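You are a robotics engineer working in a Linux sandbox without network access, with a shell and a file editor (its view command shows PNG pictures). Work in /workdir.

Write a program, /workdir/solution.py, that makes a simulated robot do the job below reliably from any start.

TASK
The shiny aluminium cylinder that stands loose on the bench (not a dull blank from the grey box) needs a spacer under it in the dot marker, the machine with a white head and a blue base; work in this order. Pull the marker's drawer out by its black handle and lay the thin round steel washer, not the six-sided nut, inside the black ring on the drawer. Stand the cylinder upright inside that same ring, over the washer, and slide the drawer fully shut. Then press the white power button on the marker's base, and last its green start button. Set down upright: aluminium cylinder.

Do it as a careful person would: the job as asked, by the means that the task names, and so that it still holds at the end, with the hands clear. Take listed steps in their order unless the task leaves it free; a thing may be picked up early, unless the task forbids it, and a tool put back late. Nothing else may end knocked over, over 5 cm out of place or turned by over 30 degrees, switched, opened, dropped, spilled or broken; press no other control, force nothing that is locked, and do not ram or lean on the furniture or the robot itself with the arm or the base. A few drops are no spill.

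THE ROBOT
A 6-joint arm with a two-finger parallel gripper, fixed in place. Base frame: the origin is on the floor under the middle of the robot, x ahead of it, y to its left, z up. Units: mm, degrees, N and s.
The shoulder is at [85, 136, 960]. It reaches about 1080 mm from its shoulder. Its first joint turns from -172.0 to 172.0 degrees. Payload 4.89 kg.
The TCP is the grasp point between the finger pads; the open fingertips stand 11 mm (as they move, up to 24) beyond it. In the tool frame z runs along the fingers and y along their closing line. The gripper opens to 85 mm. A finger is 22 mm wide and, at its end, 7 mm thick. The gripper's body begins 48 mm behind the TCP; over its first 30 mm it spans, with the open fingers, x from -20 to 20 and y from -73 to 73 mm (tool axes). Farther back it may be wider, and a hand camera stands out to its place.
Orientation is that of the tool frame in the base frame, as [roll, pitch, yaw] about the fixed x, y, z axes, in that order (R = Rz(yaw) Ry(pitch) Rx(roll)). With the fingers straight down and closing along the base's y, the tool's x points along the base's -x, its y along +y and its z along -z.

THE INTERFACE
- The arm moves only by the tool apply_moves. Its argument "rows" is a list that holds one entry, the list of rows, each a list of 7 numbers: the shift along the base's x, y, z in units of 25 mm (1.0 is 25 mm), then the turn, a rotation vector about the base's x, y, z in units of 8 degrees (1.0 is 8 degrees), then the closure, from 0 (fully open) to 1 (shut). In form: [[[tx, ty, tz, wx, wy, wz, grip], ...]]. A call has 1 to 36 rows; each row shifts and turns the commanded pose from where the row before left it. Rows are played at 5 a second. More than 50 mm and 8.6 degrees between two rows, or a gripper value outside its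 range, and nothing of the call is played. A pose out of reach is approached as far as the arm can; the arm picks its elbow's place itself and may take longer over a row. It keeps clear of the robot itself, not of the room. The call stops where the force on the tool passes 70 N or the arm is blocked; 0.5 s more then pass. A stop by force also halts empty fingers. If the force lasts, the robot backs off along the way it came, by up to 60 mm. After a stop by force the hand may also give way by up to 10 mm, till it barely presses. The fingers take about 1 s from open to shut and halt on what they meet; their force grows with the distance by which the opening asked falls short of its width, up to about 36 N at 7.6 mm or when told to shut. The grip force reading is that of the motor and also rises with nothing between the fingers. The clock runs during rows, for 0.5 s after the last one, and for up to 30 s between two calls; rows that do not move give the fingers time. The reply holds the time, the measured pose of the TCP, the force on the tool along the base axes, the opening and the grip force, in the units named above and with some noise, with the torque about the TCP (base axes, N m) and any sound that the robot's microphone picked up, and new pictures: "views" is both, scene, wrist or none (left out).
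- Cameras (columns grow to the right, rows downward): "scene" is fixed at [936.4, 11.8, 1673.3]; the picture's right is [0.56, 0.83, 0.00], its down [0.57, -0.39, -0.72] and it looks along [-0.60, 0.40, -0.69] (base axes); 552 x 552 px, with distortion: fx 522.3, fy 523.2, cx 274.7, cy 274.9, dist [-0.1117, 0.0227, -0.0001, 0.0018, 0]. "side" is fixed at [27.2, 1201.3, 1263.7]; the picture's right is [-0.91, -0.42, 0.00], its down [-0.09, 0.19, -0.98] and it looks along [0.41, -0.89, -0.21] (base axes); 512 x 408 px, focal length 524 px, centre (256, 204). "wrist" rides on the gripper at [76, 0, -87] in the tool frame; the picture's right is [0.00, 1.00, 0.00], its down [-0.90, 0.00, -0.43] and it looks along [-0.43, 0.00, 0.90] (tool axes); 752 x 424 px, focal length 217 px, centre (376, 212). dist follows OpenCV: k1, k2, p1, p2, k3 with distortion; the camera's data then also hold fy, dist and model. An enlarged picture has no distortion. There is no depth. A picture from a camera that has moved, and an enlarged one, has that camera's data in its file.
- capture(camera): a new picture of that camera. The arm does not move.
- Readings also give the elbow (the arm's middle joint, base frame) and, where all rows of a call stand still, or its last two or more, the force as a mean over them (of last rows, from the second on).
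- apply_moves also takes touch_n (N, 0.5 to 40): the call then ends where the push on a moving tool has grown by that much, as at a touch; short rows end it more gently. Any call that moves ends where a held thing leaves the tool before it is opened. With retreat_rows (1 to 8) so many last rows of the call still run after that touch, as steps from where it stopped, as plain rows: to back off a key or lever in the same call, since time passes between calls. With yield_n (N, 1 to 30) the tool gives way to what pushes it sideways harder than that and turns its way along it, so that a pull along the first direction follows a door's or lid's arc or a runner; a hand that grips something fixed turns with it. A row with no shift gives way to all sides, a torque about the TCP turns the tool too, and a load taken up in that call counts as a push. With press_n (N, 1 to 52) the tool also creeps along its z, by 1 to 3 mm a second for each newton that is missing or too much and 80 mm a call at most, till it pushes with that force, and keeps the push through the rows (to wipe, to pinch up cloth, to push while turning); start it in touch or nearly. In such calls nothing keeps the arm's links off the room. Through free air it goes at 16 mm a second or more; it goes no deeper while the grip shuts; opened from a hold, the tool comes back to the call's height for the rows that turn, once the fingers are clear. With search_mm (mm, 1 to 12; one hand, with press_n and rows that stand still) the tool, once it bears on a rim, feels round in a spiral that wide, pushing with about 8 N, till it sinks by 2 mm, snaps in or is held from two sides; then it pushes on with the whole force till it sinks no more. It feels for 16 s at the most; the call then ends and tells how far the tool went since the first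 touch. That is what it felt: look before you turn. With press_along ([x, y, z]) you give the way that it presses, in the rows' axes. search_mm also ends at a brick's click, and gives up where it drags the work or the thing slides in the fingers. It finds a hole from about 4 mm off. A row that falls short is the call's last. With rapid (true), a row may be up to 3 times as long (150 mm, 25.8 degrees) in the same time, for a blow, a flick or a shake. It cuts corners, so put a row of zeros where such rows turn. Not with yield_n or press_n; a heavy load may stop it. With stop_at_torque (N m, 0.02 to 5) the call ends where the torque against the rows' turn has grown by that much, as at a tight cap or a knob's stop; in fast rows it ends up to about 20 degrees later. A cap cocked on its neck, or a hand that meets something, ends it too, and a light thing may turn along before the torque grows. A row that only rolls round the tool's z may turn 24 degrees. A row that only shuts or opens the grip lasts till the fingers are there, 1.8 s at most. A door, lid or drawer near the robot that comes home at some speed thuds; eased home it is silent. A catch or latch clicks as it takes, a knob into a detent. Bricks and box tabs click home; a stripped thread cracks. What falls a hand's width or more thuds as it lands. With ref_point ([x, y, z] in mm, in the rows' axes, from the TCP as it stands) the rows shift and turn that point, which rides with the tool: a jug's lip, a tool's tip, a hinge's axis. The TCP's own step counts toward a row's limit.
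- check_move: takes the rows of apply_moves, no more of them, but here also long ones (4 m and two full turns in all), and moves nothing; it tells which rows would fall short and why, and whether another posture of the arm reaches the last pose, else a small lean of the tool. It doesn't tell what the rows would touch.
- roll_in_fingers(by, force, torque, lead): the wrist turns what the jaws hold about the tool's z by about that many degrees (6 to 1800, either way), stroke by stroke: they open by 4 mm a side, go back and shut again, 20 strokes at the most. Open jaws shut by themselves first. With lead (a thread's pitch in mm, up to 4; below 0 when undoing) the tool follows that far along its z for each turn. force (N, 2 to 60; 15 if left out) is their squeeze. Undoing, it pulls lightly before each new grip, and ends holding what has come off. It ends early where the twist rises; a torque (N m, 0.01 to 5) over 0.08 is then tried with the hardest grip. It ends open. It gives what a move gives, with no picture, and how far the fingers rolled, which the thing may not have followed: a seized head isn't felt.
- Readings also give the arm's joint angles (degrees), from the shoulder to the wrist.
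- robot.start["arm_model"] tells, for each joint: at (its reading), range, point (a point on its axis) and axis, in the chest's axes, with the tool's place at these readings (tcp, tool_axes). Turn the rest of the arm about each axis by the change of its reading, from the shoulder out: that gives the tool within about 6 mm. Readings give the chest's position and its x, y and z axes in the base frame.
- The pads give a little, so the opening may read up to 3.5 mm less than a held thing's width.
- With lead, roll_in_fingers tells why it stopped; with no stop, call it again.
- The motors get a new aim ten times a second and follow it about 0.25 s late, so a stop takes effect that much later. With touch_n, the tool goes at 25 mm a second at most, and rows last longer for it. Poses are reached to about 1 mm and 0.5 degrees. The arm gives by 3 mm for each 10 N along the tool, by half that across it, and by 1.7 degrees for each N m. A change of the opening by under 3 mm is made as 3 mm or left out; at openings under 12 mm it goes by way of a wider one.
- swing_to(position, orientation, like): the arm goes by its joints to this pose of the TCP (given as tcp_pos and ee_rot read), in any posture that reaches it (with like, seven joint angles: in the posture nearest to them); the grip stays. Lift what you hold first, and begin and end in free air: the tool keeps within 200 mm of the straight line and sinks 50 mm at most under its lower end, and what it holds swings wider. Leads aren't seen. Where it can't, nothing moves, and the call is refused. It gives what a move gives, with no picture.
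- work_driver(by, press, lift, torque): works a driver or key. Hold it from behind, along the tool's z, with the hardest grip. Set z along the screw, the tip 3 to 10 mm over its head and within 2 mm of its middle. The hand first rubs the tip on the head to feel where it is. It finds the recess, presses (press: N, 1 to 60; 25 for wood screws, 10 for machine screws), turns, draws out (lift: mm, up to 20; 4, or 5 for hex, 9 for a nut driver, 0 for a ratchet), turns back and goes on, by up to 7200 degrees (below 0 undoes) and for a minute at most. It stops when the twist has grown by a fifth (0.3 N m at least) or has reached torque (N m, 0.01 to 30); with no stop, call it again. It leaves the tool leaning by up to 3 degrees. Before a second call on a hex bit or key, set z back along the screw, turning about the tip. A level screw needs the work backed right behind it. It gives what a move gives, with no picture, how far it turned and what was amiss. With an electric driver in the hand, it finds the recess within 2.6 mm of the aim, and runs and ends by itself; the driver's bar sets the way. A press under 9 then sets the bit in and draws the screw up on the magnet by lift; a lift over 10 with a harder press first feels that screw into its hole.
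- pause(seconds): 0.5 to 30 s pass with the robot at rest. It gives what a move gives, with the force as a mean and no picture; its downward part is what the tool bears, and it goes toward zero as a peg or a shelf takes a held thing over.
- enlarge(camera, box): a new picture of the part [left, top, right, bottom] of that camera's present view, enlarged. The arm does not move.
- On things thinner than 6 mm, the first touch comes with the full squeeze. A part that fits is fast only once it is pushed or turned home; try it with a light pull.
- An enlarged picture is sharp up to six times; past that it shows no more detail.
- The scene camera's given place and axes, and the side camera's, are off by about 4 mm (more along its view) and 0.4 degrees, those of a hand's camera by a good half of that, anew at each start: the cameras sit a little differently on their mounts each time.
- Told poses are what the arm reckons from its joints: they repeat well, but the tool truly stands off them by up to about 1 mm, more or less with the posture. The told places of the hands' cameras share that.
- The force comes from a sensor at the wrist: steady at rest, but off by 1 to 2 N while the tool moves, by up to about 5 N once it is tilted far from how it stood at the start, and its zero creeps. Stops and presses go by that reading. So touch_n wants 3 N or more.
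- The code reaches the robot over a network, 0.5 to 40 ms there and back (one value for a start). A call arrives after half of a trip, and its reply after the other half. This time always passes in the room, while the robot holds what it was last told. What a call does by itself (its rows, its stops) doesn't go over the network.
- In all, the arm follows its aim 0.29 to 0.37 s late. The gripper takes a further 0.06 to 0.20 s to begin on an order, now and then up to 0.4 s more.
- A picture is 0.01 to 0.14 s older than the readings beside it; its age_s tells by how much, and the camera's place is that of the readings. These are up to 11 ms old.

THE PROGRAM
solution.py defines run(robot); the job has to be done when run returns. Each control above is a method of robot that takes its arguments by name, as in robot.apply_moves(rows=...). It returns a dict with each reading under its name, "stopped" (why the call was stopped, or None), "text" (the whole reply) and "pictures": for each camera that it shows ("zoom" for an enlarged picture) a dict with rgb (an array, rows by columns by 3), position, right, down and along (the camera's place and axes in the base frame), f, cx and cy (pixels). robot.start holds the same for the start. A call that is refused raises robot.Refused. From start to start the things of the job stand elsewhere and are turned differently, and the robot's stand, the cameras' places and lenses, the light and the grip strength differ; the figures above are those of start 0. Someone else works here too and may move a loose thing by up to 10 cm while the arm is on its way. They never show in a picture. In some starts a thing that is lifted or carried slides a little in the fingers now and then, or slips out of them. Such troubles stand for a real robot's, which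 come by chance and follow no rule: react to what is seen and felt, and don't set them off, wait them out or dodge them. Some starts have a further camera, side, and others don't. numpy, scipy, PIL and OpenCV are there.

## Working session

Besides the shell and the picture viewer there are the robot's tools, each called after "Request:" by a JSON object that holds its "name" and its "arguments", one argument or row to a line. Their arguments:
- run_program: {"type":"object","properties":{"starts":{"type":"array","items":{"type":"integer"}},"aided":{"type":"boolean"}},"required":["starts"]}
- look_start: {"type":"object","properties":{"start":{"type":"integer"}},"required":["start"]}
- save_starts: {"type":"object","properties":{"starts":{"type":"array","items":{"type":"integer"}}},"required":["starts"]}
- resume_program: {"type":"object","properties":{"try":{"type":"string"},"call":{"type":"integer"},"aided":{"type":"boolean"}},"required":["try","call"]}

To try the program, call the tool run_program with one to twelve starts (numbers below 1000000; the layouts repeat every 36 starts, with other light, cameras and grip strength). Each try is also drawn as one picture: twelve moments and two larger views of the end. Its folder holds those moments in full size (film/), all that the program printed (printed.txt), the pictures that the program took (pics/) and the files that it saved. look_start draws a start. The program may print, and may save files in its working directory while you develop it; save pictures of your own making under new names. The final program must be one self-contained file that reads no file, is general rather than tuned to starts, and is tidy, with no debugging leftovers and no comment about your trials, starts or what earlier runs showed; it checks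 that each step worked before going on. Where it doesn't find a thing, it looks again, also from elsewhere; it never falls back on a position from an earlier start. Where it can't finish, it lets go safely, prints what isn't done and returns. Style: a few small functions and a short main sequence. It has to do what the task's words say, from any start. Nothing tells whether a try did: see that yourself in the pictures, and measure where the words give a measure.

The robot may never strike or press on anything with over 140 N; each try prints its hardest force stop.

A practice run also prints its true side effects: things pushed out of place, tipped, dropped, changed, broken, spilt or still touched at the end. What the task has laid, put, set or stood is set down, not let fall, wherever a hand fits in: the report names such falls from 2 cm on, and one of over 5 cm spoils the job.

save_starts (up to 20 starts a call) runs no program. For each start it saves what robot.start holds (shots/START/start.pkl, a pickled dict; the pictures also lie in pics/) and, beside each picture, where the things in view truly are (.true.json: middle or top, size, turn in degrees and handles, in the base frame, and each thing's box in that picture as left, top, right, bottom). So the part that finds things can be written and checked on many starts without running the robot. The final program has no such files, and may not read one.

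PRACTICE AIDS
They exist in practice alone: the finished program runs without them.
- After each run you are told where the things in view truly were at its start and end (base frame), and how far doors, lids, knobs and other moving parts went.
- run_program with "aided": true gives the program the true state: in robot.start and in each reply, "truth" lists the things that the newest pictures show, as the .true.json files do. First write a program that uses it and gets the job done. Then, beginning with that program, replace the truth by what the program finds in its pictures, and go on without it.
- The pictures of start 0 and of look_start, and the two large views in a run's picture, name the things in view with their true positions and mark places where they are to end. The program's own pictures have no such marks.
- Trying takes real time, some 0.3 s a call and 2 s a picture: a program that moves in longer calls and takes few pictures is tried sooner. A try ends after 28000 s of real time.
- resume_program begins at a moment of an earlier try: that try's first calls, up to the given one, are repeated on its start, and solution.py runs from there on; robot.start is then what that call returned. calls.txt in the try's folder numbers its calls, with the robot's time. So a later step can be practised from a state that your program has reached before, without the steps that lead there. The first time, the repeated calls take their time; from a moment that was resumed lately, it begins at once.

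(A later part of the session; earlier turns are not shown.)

```bash
cd /workdir && cat main.py && cat dev/footer.py
```

```text
"""Load the dot marker with the washer and the aluminium cylinder, then switch it on and start it.

All places are in the marker's frame, which is measured at the beginning: the origin lies on the
drawer in the middle of the ring (drawer shut), x points into the machine, y to its left and z up.
"""
from collections import namedtuple

import cv2
import numpy as np
from scipy.optimize import least_squares
from scipy.signal import fftconvolve
from scipy.spatial.transform import Rotation

Thing = namedtuple("Thing", "name width height rims opening grip_depth side")
WASHER = Thing("washer", 24.0, 2.5, (12.0, 6.5), 36.0, -21.0, -1)
CYLINDER = Thing("cylinder", 65.0, 68.0, (32.3,), 85.0, 19.0, 1)

# The marker's dimensions (mm). A block is x from, x to, half width and top.
Button = namedtuple("Button", "name top radius")
POWER = Button("power button", np.array([-125.0, 110.0, -5.0]), 12.0)
START = Button("start button", np.array([-125.0, -110.0, -5.0]), 14.0)
LAMP = np.array([-85.0, 110.0, -19.0])
HANDLE = np.array([-200.0, 0.0, -4.0])
BENCH, TRAVEL, RING_RADIUS, RING_TOP = -44.0, 160.0, 45.0, 12.0
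BASE = (-170, 270, 145, -19)
OPEN_DRAWER = (-325, -85, 55, 0)
OBSTACLES = [(-170, 270, 145, -14), (-160, 75, 68, 0), (-365, -85, 55, 0), (-62, 270, 70, 260)]

UP = np.array([0.0, 0.0, 1.0])
AISLE_X, CRUISE_Z = -230.0, 110.0


class Unfinished(Exception):
    """The job can't go on."""


def turn(degrees):
    return Rotation.from_euler("z", degrees, degrees=True)


def attitude(heading, lean):
    """Fingers down, the camera looking along heading, the wrist leaning back over the camera."""
    return turn(heading) * Rotation.from_euler("y", 180 - lean, degrees=True)


def tip_reach(opening):
    """How far the fingertips stand beyond the TCP."""
    return np.interp(opening, [0, 24, 36, 43, 59, 85], [23.8, 23.5, 22.6, 21.7, 18.8, 10.6])


def with_z(point, z):
    return np.array([point[0], point[1], z], float)


class Hand:
    """The gripper and its camera, worked in a frame that can be moved onto the marker."""

    def __init__(self, robot):
        self.robot, self.state = robot, robot.start
        self.origin, self.frame, self.mount_error = np.zeros(3), turn(0), np.zeros(6)
        self.heading, self.lean, self.opening = self.state["ee_rot"][2] % 360 - 180, 0.0, 85.0

    def rebase(self, origin, yaw):
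        self.origin, self.frame = self.origin + self.frame.apply(origin), self.frame * turn(yaw)
        self.heading -= yaw

    def local(self, point):
        return self.frame.inv().apply(np.asarray(point, float) - self.origin)

    @property
    def pos(self):
        return self.local(self.state["tcp_pos"])

    def rows_to(self, target, heading, lean, step):
        shift = self.frame.apply(target - self.pos)
        swing = abs(heading - self.heading) + abs(lean - self.lean)
        count = int(min(35, max(np.linalg.norm(shift) / step, swing / 7.5) + 1))
        rows, before = [], Rotation.from_euler("xyz", self.state["ee_rot"], degrees=True)
        for angles in np.linspace([self.heading, self.lean], [heading, lean], count + 1)[1:]:
            after = self.frame * attitude(*angles)
            rows.append([*shift / count / 25, *(after * before.inv()).as_rotvec(degrees=True) / 8])
            before = after
        return rows

    def play(self, rows, **options):
        rows = [[float(value) for value in [*row, 1 - self.opening / 85]] for row in rows]
        self.state = self.robot.apply_moves(rows=[rows], **options)
        return not self.state["stopped"]

    def move(self, target, heading=None, lean=None, step=40, **options):
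        """Go straight to target, step mm a row; False if the move was stopped."""
        heading, lean = self.heading if heading is None else heading, self.lean if lean is None else lean
        rows = self.rows_to(np.asarray(target, float), heading, lean, step)
        self.heading, self.lean = heading, lean
        return self.play(rows + [[0] * 6], **options)

    def go(self, target, heading=None, lean=None):
        """A move through free air, which has to get there."""
        if not self.move(target, heading, lean):
            raise Unfinished("the arm was stopped: " + self.state["stopped"])

    def travel(self, target, heading=0, lean=0):
        """Go over the things on the bench, and round the marker's head by the aisle in front of it."""
        height = max(CRUISE_Z, target[2])
        if self.pos[2] < CRUISE_Z - 30:
            self.go(with_z(self.pos, CRUISE_Z - 30))
        if np.linalg.norm((target - self.pos)[:2]) > 60:
            for x, y, _ in (self.pos, target):
                if x > AISLE_X + 85:
                    self.go([AISLE_X, y, height], heading, lean)
        if target[2] < CRUISE_Z - 30:
            self.go(with_z(target, CRUISE_Z - 30), heading, lean)
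        self.go(target, heading, lean)

    def reaches(self, target, heading, lean):
        rows = [[*map(float, row), 0.0] for row in self.rows_to(target, heading, lean, 40)]
        return "would fall short" not in self.robot.check_move(rows=[rows])["text"]

    def feel_down(self, z, force=4):
        """Sink to about z and gently on until something is touched; the TCP's height there."""
        if self.pos[2] < z + 8 or self.move(with_z(self.pos, z + 6), step=5, touch_n=force + 3):
            self.move(with_z(self.pos, z - 6), step=1.5, touch_n=force)
        return self.pos[2]

    def set_opening(self, opening):
        self.opening = opening
        self.play([[0] * 6] * 3)

    def holds(self, width):
        return self.opening == 0 and width - 4.5 < self.state["opening"] < width + 3.5

    def adopt(self, picture):
        """A picture without distortion, with its camera's corrected place in the hand's frame."""
        if picture.get("dist") is not None:
            lens, ideal = (np.array([[picture["f"], 0, picture["cx"]], [0, fy, picture["cy"]], [0, 0, 1]])
                           for fy in (picture["fy"], picture["f"]))
            picture = dict(picture, rgb=cv2.undistort(picture["rgb"], lens, np.array(picture["dist"]), None, ideal))
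        axes = {name: self.frame.inv().apply(picture[name]) for name in ("right", "down", "along")}
        return remounted(dict(picture, position=self.local(picture["position"]), **axes), self.mount_error)

    def look(self):
        return self.adopt(self.robot.capture(camera="wrist")["pictures"]["wrist"])

    def zoom(self, picture, point, radius):
        """An enlarged view of a point that the latest picture shows."""
        middle = project(picture, point)
        half = picture["f"] * radius / ((point - picture["position"]) @ picture["along"]) * np.array([1.7, 1])
        box = np.clip([middle - half, middle + half], 0, picture["rgb"].shape[1::-1])
        return self.adopt(self.robot.enlarge(camera="wrist", box=box.astype(int).ravel().tolist())["pictures"]["zoom"])


# ---------------------------------------------------------------- pictures

def remounted(picture, error):
    """The picture with its camera shifted (mm) and turned (degrees) along its own axes."""
    axes = np.column_stack([picture["right"], picture["down"], picture["along"]])
    right, down, along = (axes @ Rotation.from_rotvec(error[3:], degrees=True).as_matrix()).T
    return dict(picture, position=picture["position"] + axes @ error[:3], right=right, down=down, along=along)


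def project(picture, points):
    rays = np.asarray(points, float) - picture["position"]
    scale = picture["f"] / np.maximum(rays @ picture["along"], 1e-3)
    return np.stack([picture["cx"] + scale * (rays @ picture["right"]),
                     picture["cy"] + scale * (rays @ picture["down"])], -1)


def at_height(picture, pixel, z):
    ray = (picture["f"] * picture["along"] + (pixel[0] - picture["cx"]) * picture["right"]
           + (pixel[1] - picture["cy"]) * picture["down"])
    return picture["position"] + ray * (z - picture["position"][2]) / ray[2]


def plan_view(picture, centre, half, grain):
    """The level square round centre as seen from straight above, and the place of each of its pixels."""
    steps = np.arange(-round(half / grain), round(half / grain) + 1) * grain
    points = centre + np.stack([*np.meshgrid(steps, steps), np.zeros((len(steps), len(steps)))], -1)
    pixels = (project(picture, points) - 0.5).astype(np.float32)
    view = cv2.remap(picture["rgb"], pixels, None, cv2.INTER_CUBIC, borderMode=cv2.BORDER_REPLICATE)
    return view.astype(np.float32), points


def find_circles(picture, centre, half, radii, grain, faint=1.0):
    """(score, middle) of level concentric circles within half of centre, best first.

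    The score, at most 1, tells how well the picture's edges run along the circles, whichever side is brighter.
    """
    reach = int(max(radii) / grain) + 3
    view, points = plan_view(picture, centre, half + (reach + 1) * grain, grain)
    lab = cv2.GaussianBlur(cv2.cvtColor(view / 255, cv2.COLOR_RGB2Lab), (0, 0), 1.2) * [1, 2, 2]
    slope = np.gradient(lab, axis=1) + 1j * np.gradient(lab, axis=0)
    edges = (slope ** 2).sum(-1) / ((np.abs(slope) ** 2).sum(-1) + faint ** 2)
    steps = np.arange(-reach, reach + 1)
    offsets = steps[None] + 1j * steps[:, None]
    rims = [np.exp(-0.5 * (np.abs(offsets) - radius / grain) ** 2) for radius in radii]
    pattern = np.mean([rim / rim.sum() for rim in rims], 0) * np.exp(-2j * np.angle(offsets))
    score = fftconvolve(edges, pattern, "valid").real.astype(np.float32)
    peaks = (score == cv2.dilate(score, np.ones((9, 9)))) & (score > 0.2)
    found = []
    for row, col in np.argwhere(peaks[1:-1, 1:-1]) + 1:
        shift = [(c - a) / (4 * b - 2 * a - 2 * c + 1e-9)
                 for a, b, c in (score[row, col - 1:col + 2], score[row - 1:row + 2, col])]
        found.append((score[row, col], points[row + reach, col + reach] + grain * np.array([*shift, 0])))
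    return sorted(found, key=lambda item: -item[0])


def best_circle(picture, centre, half, radii, least, grain=0.5, faint=1.0):
    found = find_circles(picture, centre, half, radii, grain, faint)
    return found[0][1] if found and found[0][0] > least else None


def is_wood(view):
    red, _, blue = cv2.split(cv2.GaussianBlur(view, (0, 0), 1))
    return red - blue > 0.1 * (red + blue)


def spots_on(mask, ground):
    """Middle and area of the compact patches of mask that are surrounded by ground."""
    count, labels, stats, middles = cv2.connectedComponentsWithStats(mask.astype(np.uint8))
    for label in range(1, count):
        left, top, width, height, area = stats[label]
        if max(20, 0.5 * width * height) < area < 4000:
            window = np.s_[max(top - 6, 0):top + height + 6, max(left - 6, 0):left + width + 6]
            gap = cv2.distanceTransform((labels[window] != label).astype(np.uint8), cv2.DIST_L2, 3)
            if ground[window][(gap > 2) & (gap < 5)].mean() > 0.4:
                yield middles[label] + 0.5, area


def marker_from_spots(picture, spots):
    """(misfit of their sizes, origin, yaw) if the two spots were the power and the start button."""
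    eye = picture["position"][2]
    apart = np.linalg.norm(np.subtract(*(at_height(picture, pixel, eye - 1) for pixel, _ in spots)))
    z = eye - np.linalg.norm(POWER.top - START.top) / max(apart, 1e-6)
    tops, misfit = [], 0.0
    for (pixel, area), button in zip(spots, (POWER, START)):
        top, right, below = (at_height(picture, pixel + step, z) for step in ([0, 0], [1, 0], [0, 1]))
        misfit += abs(np.log(area * np.linalg.norm(np.cross(right - top, below - top)) / (3.8 * button.radius ** 2)))
        tops.append(top)
    left = tops[0] - tops[1]
    yaw = np.degrees(np.arctan2(-left[0], left[1]))
    return misfit, tops[0] - turn(yaw).apply(POWER.top), yaw


def marker_in(pictures):
    """Origin and yaw of the marker, from a white and a green button on a blue base; None if there are none."""
    fits = []
    for picture in pictures:
        red, green, blue = cv2.split(cv2.GaussianBlur(picture["rgb"].astype(np.float32), (0, 0), 0.7))
        base = (blue > 1.12 * red) & (blue > green) & (blue > 25)
        for start in spots_on((green > 1.5 * red) & (green > 1.25 * blue), base):
            x, y = start[0].astype(int)
            near = np.s_[max(y - 45, 0):y + 45, max(x - 45, 0):x + 45]
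            bright = green > 1.7 * np.median(green[near][base[near]])
            fits += [marker_from_spots(picture, (power, start)) for power in spots_on(bright, base)]
    best = min(fits, key=lambda fit: fit[0], default=None)
    return best[1:] if best and best[0] < 0.7 else None


def drawer_travel(picture, expected):
    """How far the drawer is out, from the dark bar of its handle; None if the bar isn't seen near there."""
    view, points = plan_view(picture, HANDLE - [expected, 0, 0], 45, 0.5)
    across = np.median(view[50:-50].mean(-1), 0)
    bar = np.convolve(across, np.ones(17) / 17, "same")
    contrast = np.minimum(across[:-32], across[32:]) / (bar[16:-16] + 5)
    best = contrast.argmax() + 16
    dark = np.flatnonzero(across[best - 14:best + 15] < 1.5 * bar[best] + 8) + best - 14
    return HANDLE[0] - points[0, dark, 0].mean() if contrast.max() > 1.6 else None


def lamp_is_lit(picture):
    view, points = plan_view(picture, LAMP, 14, 1)
    distance = np.linalg.norm(points - LAMP, axis=-1)
    return np.median(view[distance < 4, 1]) > 1.6 * np.median(view[distance > 10, 1])


# ---------------------------------------------------------------- finding the marker

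def find_marker(hand):
    """Move the hand's frame onto the marker, turning the camera round until it is seen."""
    found, ahead = marker_in(map(hand.adopt, hand.robot.start["pictures"].values())), hand.heading
    for swing in (40, 70, 20, 110, -40, -80):
        if found is None:
            hand.go(hand.pos, ahead + swing)
            found = marker_in([hand.look()])
    if found is None:
        raise Unfinished("the marker was not found")
    hand.rebase(*found)
    for x in (AISLE_X, AISLE_X + 30, AISLE_X - 40):
        hand.go([x, 0, 250], 0)
        found = marker_in([hand.look()])
        if found is not None:
            return hand.rebase(*found)
    raise Unfinished("the marker is not where it seemed to be")


def calibrate(hand):
    """Fit the marker's place and the camera's mounting to a touch on the drawer and views of the buttons."""
    sightings = []
    for place, heading, buttons in (([AISLE_X, 0, 250], 0, (POWER, START)), ([-180, -100, 125], -90, (START,)),
                                    ([-180, 100, 125], 90, (POWER,)), ([-150, 0, 125], 0, (POWER, START))):
        hand.go(place, heading)
        picture = hand.look()
        for button in buttons:
            top = best_circle(picture, button.top, 16, [button.radius], 0.55, faint=3)
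            if top is None:
                raise Unfinished(f"the {button.name} was not found")
            sightings.append((picture, project(picture, top), button.top))
    hand.opening = 30
    hand.go([-150, 0, 55])
    hand.move([-150, 0, 5], step=2, touch_n=4)
    level = hand.pos[2] - tip_reach(30)

    def misses(p):
        seen = [at_height(remounted(picture, p[3:]), pixel, level + top[2]) - with_z(p, level) - turn(p[2]).apply(top)
                for picture, pixel, top in sightings]
        return np.concatenate([np.ravel(seen) / 0.4, p[3:6] / 2.5, p[6:] / 0.25])

    fit = least_squares(misses, np.zeros(9))
    if np.abs(fit.fun).max() > 5:
        raise Unfinished("the views of the marker don't agree")
    hand.rebase(with_z(fit.x, level), fit.x[2])
    hand.mount_error = fit.x[3:]


# ---------------------------------------------------------------- finding and taking loose things

def level_under(point):
    """Height of the surface that a loose thing rests on at this place, with the drawer open."""
    for near, far, half, top in (OPEN_DRAWER, BASE):
        if near < point[0] < far and abs(point[1]) < half:
            return top
    return BENCH


def candidates(picture, thing):
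    """Tops of what may be the thing, on the bench or on the marker, best first."""
    found = []
    for level, half in ((BENCH, 420), (BASE[3], 200), (OPEN_DRAWER[3], 200)):
        circles = find_circles(picture, np.array([-150, 0, level + thing.height]), half, thing.rims, 1.0)
        found += [(score, top) for score, top in circles if score > 0.6 and level_under(top) == level]
    return [top for _, top in sorted(found, key=lambda item: -item[0])]


def confirm(picture, thing, guess, half):
    """The thing's top in a close view; None if it isn't there, or sits in a box rather than on the wood."""
    top = best_circle(picture, guess, half, thing.rims, 0.68)
    if top is not None and level_under(top) == BENCH:
        view, points = plan_view(picture, with_z(top, BENCH), thing.width / 2 + 15, 1)
        rays = (points - with_z(top, BENCH))[..., :2]
        before = (np.linalg.norm(rays, axis=-1) > thing.width / 2 + 3) & (rays @ (picture["position"] - top)[:2] > 0)
        if is_wood(view)[before].mean() < 0.3:
            return None
    return top


def locate(hand, thing):
    """The thing's top and a close picture of it, looking from several places until it is found."""
    for x, y, z in ((-230, 170, 170), (-150, 260, 200), (-230, 0, 250), (-330, 120, 150), (-230, -170, 170)):
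        hand.opening = 85
        hand.travel(np.array([x, y * thing.side, z]))
        for guess in candidates(hand.look(), thing)[:3]:
            viewpoint = with_z(guess, max(guess[2] + 75, 90)) - [40, 0, 0]
            if clearance(hand, viewpoint, 0, 0, 85) > 5 and hand.reaches(viewpoint, 0, 0):
                hand.travel(viewpoint)
                picture = hand.look()
                top = confirm(picture, thing, guess, 25)
                if top is not None:
                    return top, picture
    raise Unfinished(f"the {thing.name} was not found")


def clearance(hand, tcp, heading, lean, opening, clutter=()):
    """Least gap between the marker or the clutter and balls that cover the hand and the wrist."""
    tool, tip = attitude(heading, lean), tip_reach(opening)
    balls = [(x, side * (opening / 2 + out), z, radius) for side in (-1, 1) for x in (-7, 7)
             for out, z, radius in ((3.5, tip - 4, 4), (6, tip - 20, 7), (14, -20, 14))]
    balls += [(0, -53, -62, 22), (0, 53, -62, 22), (80, 0, -90, 26), (-40, 0, -88, 26), (0, 0, -140, 45)]
    balls = np.array(balls, float)
    centres, radii = tcp + tool.apply(balls[:, :3]), balls[:, 3]
    wrist, outward = tcp + tool.apply([0, 0, -242]), with_z(tcp - hand.local([0, 0, 0]), 0)
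    right = turn(-99).apply(outward / np.linalg.norm(outward))
    back = np.cross(tool.apply(UP), right)
    joints = wrist + 100 * back / np.linalg.norm(back) + np.outer([0, 70, 145], right)
    centres, radii = np.vstack([centres, joints]), np.r_[radii, 45, 45, 45]
    blocks = OBSTACLES
    x, y, z = centres.T
    gaps = [np.linalg.norm(np.maximum([np.maximum(near - x, x - far), np.abs(y) - half, z - top], 0), axis=0) - radii
            for near, far, half, top in blocks]
    if len(clutter):
        low = z < BENCH + 35
        gaps.append(np.linalg.norm(centres[low, None, :2] - clutter[None, :, :2], axis=-1).min(1) - radii[low])
    return np.concatenate(gaps).min()


def choose_grasp(hand, thing, top, picture):
    """The heading and lean that leave the most room round the hand and are in reach."""
    tcp, clutter = top - thing.grip_depth * UP, ()
    if thing is WASHER and level_under(top) == BENCH:
        view, points = plan_view(picture, top, 48, 1.5)
        clutter = points[~is_wood(view) & (np.linalg.norm(points - top, axis=-1) > thing.width / 2 + 4)]
    poses = [(heading, lean) for heading in range(-90, 91, 15) for lean in ((0, 20) if thing is CYLINDER else (0,))]

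    def merit(pose):
        return min(clearance(hand, tcp, *pose, thing.opening, clutter), 14) - abs(pose[0]) / 60 - pose[1] / 5

    for pose in sorted(poses, key=merit, reverse=True):
        if hand.reaches(with_z(top, top[2] + 45), *pose):
            return pose
    raise Unfinished(f"the {thing.name} is out of reach")


def pick_up(hand, thing):
    """Grip the thing after a last look from just above it; False if it has gone or wasn't caught."""
    top, picture = locate(hand, thing)
    heading, lean = choose_grasp(hand, thing, top, picture)
    hand.opening = thing.opening
    hand.go(with_z(hand.pos, max(top[2] + 60, 60)), heading, lean)
    hand.go(with_z(top, max(top[2] + 35, 50)))
    top = best_circle(hand.look(), top, 12, thing.rims, 0.55)
    if top is None:
        return False
    hand.go(with_z(top, hand.pos[2]))
    if thing is WASHER:
        floor = top[2] - thing.height + tip_reach(thing.opening)
        arrived = abs(hand.feel_down(floor) - floor) < 1.8
        hand.move(hand.pos + 0.8 * UP)
    else:
        arrived = hand.move(top - thing.grip_depth * UP, step=5, touch_n=7)
    if arrived:
        hand.set_opening(0)
    if not hand.holds(thing.width):
        let_go(hand, thing.opening)
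    return hand.holds(thing.width)


def let_go(hand, opening):
    hand.set_opening(opening)
    hand.go(with_z(hand.pos, max(hand.pos[2] + 20, min(hand.pos[2] + 60, CRUISE_Z))))


def carry_to_ring(hand, thing, nest):
    """Carry the thing low round the base, then up beside the drawer and over the ring; False if it slips out."""
    start, level = hand.pos, level_under(hand.pos)
    radius, side = thing.width / 2 + 25, np.sign(hand.pos[1])
    low, high = start[2] + 22, start[2] - level + RING_TOP + 12
    path = [with_z(start, high)]
    if level == BENCH:
        front, beside = BASE[0] - radius, side * (OPEN_DRAWER[2] + radius)
        path = [with_z(start, low), [front, side * max(abs(start[1]), BASE[2] + radius), low]][:1 + (start[0] > front and abs(start[1]) > BASE[2])]
        if abs(start[1]) > abs(beside):
            path.append([front, beside, low])
        path.append(with_z(path[-1], high))
    for place in path:
        if not (hand.move(place, step=20) and hand.holds(thing.width)):
            return False
    return hand.move(with_z(nest, high), 0, step=20) and hand.holds(thing.width)


# ---------------------------------------------------------------- the steps of the job

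def look_at_handle(hand, expected):
    hand.opening = 30
    for y in (0, -25, 25):
        hand.travel(HANDLE + [-expected, y, 75], 90)
        travel = drawer_travel(hand.look(), expected)
        if travel is not None:
            return travel
    raise Unfinished("the drawer's handle was not found")


def slide_drawer(hand, start, goal):
    """Take the handle and ease the drawer from about start to its stop at goal."""
    travel = look_at_handle(hand, start)
    for _ in range(3):
        grasp, way = HANDLE + [-travel, 0, 12], np.array([np.sign(start - goal), 0, 0])
        hand.go(grasp + 35 * UP)
        if hand.move(grasp, step=5, touch_n=7):
            hand.set_opening(0)
        if hand.holds(10.5):
            stop = HANDLE + [-goal, 0, 12]
            hand.move(stop - 8 * way, step=5, touch_n=30)
            hand.move(stop + 5 * way, step=1.5, touch_n=10)
        reached = HANDLE[0] - hand.pos[0]
        let_go(hand, 30)
        travel = look_at_handle(hand, reached)
        if abs(travel - goal) < 2:
            return
    raise Unfinished("the drawer does not slide to its stop")


def inspect_ring(hand):
    """The ring's middle on the open drawer, and an enlarged picture of it."""
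    for x in (-TRAVEL, -TRAVEL - 30):
        hand.opening = 85
        hand.travel(np.array([x, 0, 95]))
        picture = hand.zoom(hand.look(), np.array([-TRAVEL, 0, 0]), 65)
        ring = best_circle(picture, np.array([-TRAVEL, 0, RING_TOP]), 20, [RING_RADIUS], 0.5)
        if ring is not None:
            return np.array([ring[0], 0, 0]), picture
    raise Unfinished("the ring was not found")


def lay_washer(hand):
    """Lay the washer in the middle of the ring; returns that middle."""
    nest = np.array([-TRAVEL, 0, 0])
    for _ in range(6):
        if not pick_up(hand, WASHER):
            continue
        if carry_to_ring(hand, WASHER, nest):
            hand.move(with_z(nest, hand.pos[2]))
            hand.feel_down(tip_reach(WASHER.width))
        let_go(hand, 34)
        nest, picture = inspect_ring(hand)
        top = best_circle(picture, nest + WASHER.height * UP, 24, WASHER.rims, 0.3, grain=0.3, faint=0.5)
        if top is not None and np.linalg.norm((top - nest)[:2]) < 6:
            return nest
    raise Unfinished("the washer is not in the ring")


def held_top(hand):
    """Where the top of the held cylinder is, as seen from the hand's camera."""
    picture = hand.look()
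    fits = [found[0] for rise in np.arange(2, 28, 1.0)
            if (found := find_circles(picture, hand.pos + rise * UP, 16, CYLINDER.rims, 0.6))]
    return max(fits, key=lambda fit: fit[0], default=(0, None))


def stand_cylinder(hand, nest):
    seated = nest + (WASHER.height + CYLINDER.height) * UP
    for _ in range(6):
        if not pick_up(hand, CYLINDER):
            continue
        hand.note("held", held_top(hand), hand.pos)
        if carry_to_ring(hand, CYLINDER, nest):
            hand.note("held", held_top(hand), hand.pos)
            hand.move(with_z(nest, hand.pos[2]))
            hand.feel_down(seated[2] - CYLINDER.grip_depth, force=9)
        let_go(hand, 85)
        hand.travel(nest + 125 * UP)
        top = best_circle(hand.look(), seated, 15, CYLINDER.rims, 0.6)
        hand.note("seated", top, seated)
        if top is not None and np.linalg.norm(top - seated) < 4.5:
            return
    raise Unfinished("the cylinder is not in the ring")


def press(hand, button):
    """Push the button to the end of its stroke with the shut fingers; True if it clicked."""
    hand.opening, contact = 0, button.top + tip_reach(0) * UP
    hand.travel(contact + 25 * UP)
    hand.move(contact + 3 * UP, step=5, touch_n=7)
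    rows = hand.rows_to(contact - 7 * UP, 0, 0, 1.2)
    hand.play(rows + [[0, 0, 0.4, 0, 0, 0]] * 3, touch_n=8, retreat_rows=3)
    return "click" in hand.state.get("heard", "")


def switch_on(hand):
    for _ in range(3):
        press(hand, POWER)
        hand.opening = 85
        hand.travel(POWER.top + [0, 0, 90])
        if lamp_is_lit(hand.look()):
            return
    raise Unfinished("the marker's lamp does not light")


def start_marking(hand):
    if not any(press(hand, START) for _ in range(3)):
        raise Unfinished("the start button does not click")


def run(robot):
    hand = Hand(robot)
    try:
        find_marker(hand)
        calibrate(hand)
        slide_drawer(hand, 0, TRAVEL)
        nest = lay_washer(hand)
        stand_cylinder(hand, nest)
        slide_drawer(hand, TRAVEL, 0)
        switch_on(hand)
        start_marking(hand)
        hand.travel(np.array([AISLE_X - 50, 0, 200]))
        print("Done.")
    except (Unfinished, robot.Refused) as reason:
        print("Not done:", reason)


# ---- development logger
import sys as _sys, time as _time, traceback as _tb, pickle as _pk
_LOG = open("log.txt", "w")
np.set_printoptions(precision=1, suppress=True, linewidth=250)
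def _w(*a): print(*a, file=_LOG, flush=True)
Hand.note = lambda self, *a: _w("   NOTE", *a)
_H = []
_init = Hand.__init__
def _i(self, robot): _init(self, robot); _H.append(self)
Hand.__init__ = _i
class _Proxy:
    def __init__(s, r): s.r = r; s.start = r.start; s.Refused = r.Refused; s.n = 0; s.seen = {}
    def __getattr__(s, name):
        def call(**k):
            s.n += 1
            f = _sys._getframe(1); st = []
            while f and f.f_code.co_name != "run":
                st.append(f.f_code.co_name); f = f.f_back
            who = ">".join(x for x in st[::-1] if x not in ("play", "move", "go", "_run"))
            rep = getattr(s.r, name)(**k); h = _H[0]
            if name in ("apply_moves", "pause"):
                _w(s.n, who, "t%.0f" % rep["t"], h.local(rep["tcp_pos"]), "h%.0f l%.0f" % (h.heading, h.lean), "F", rep["force"], "op", rep["opening"], rep.get("heard", ""), (rep["stopped"] or "").replace("the force on the tool changed by as much as was asked; the commanded pose now lies on the row's line, as far along as the tool got", "touch")[:160])
            elif name == "check_move": _w(s.n, who, "check", rep["text"][:40])
            else:
                _w(s.n, who, name)
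                _pk.dump(dict({x: y for x, y in h.adopt(list(rep["pictures"].values())[0]).items() if x != "rgb"}, who=who, tcp=h.pos, heading=h.heading, lean=h.lean,
                              truth={t["name"]: dict(t, local=h.local(t.get("centre", t.get("top")))) for t in rep.get("truth") or []}), open("%03d.pkl" % s.n, "wb"))
            for t in rep.get("truth") or []:
                if t["name"] in ("washer", "turned aluminium part", "marker drawer", "nut"):
                    key = (tuple(t["centre"]), t.get("tilt"))
                    if s.seen.get(t["name"]) != key:
                        s.seen[t["name"]] = key; c = h.local(t["centre"])
                        _w("      TRUE", t["name"], c, "tilt", t.get("tilt"), t.get("now", ""), "rel", c - (h.local(rep["tcp_pos"]) if "tcp_pos" in rep else h.pos))
            return rep
        return call
def _wrap(name):
    f = globals()[name]
    def g(*a, **k):
        r = f(*a, **k); _w("   =", name, r[0] if name in ("locate", "inspect_ring") else r[:3] if name == "candidates" else r); return r
    g.__code__ = g.__code__.replace(co_name="go")
    globals()[name] = g
for _n in ("marker_in", "drawer_travel", "candidates", "confirm", "choose_grasp", "best_circle", "lamp_is_lit", "inspect_ring", "press"):
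    if _n in globals(): _wrap(_n)
_run = run
_run.__code__ = _run.__code__.replace(co_name="_run")
def run(robot):
    t = _time.process_time()
    try: _run(_Proxy(robot))
    except Exception: _w(_tb.format_exc()); print("CRASH", _tb.format_exc()[-300:])
    _w("cpu", _time.process_time() - t, "mount", _H[0].mount_error)
```

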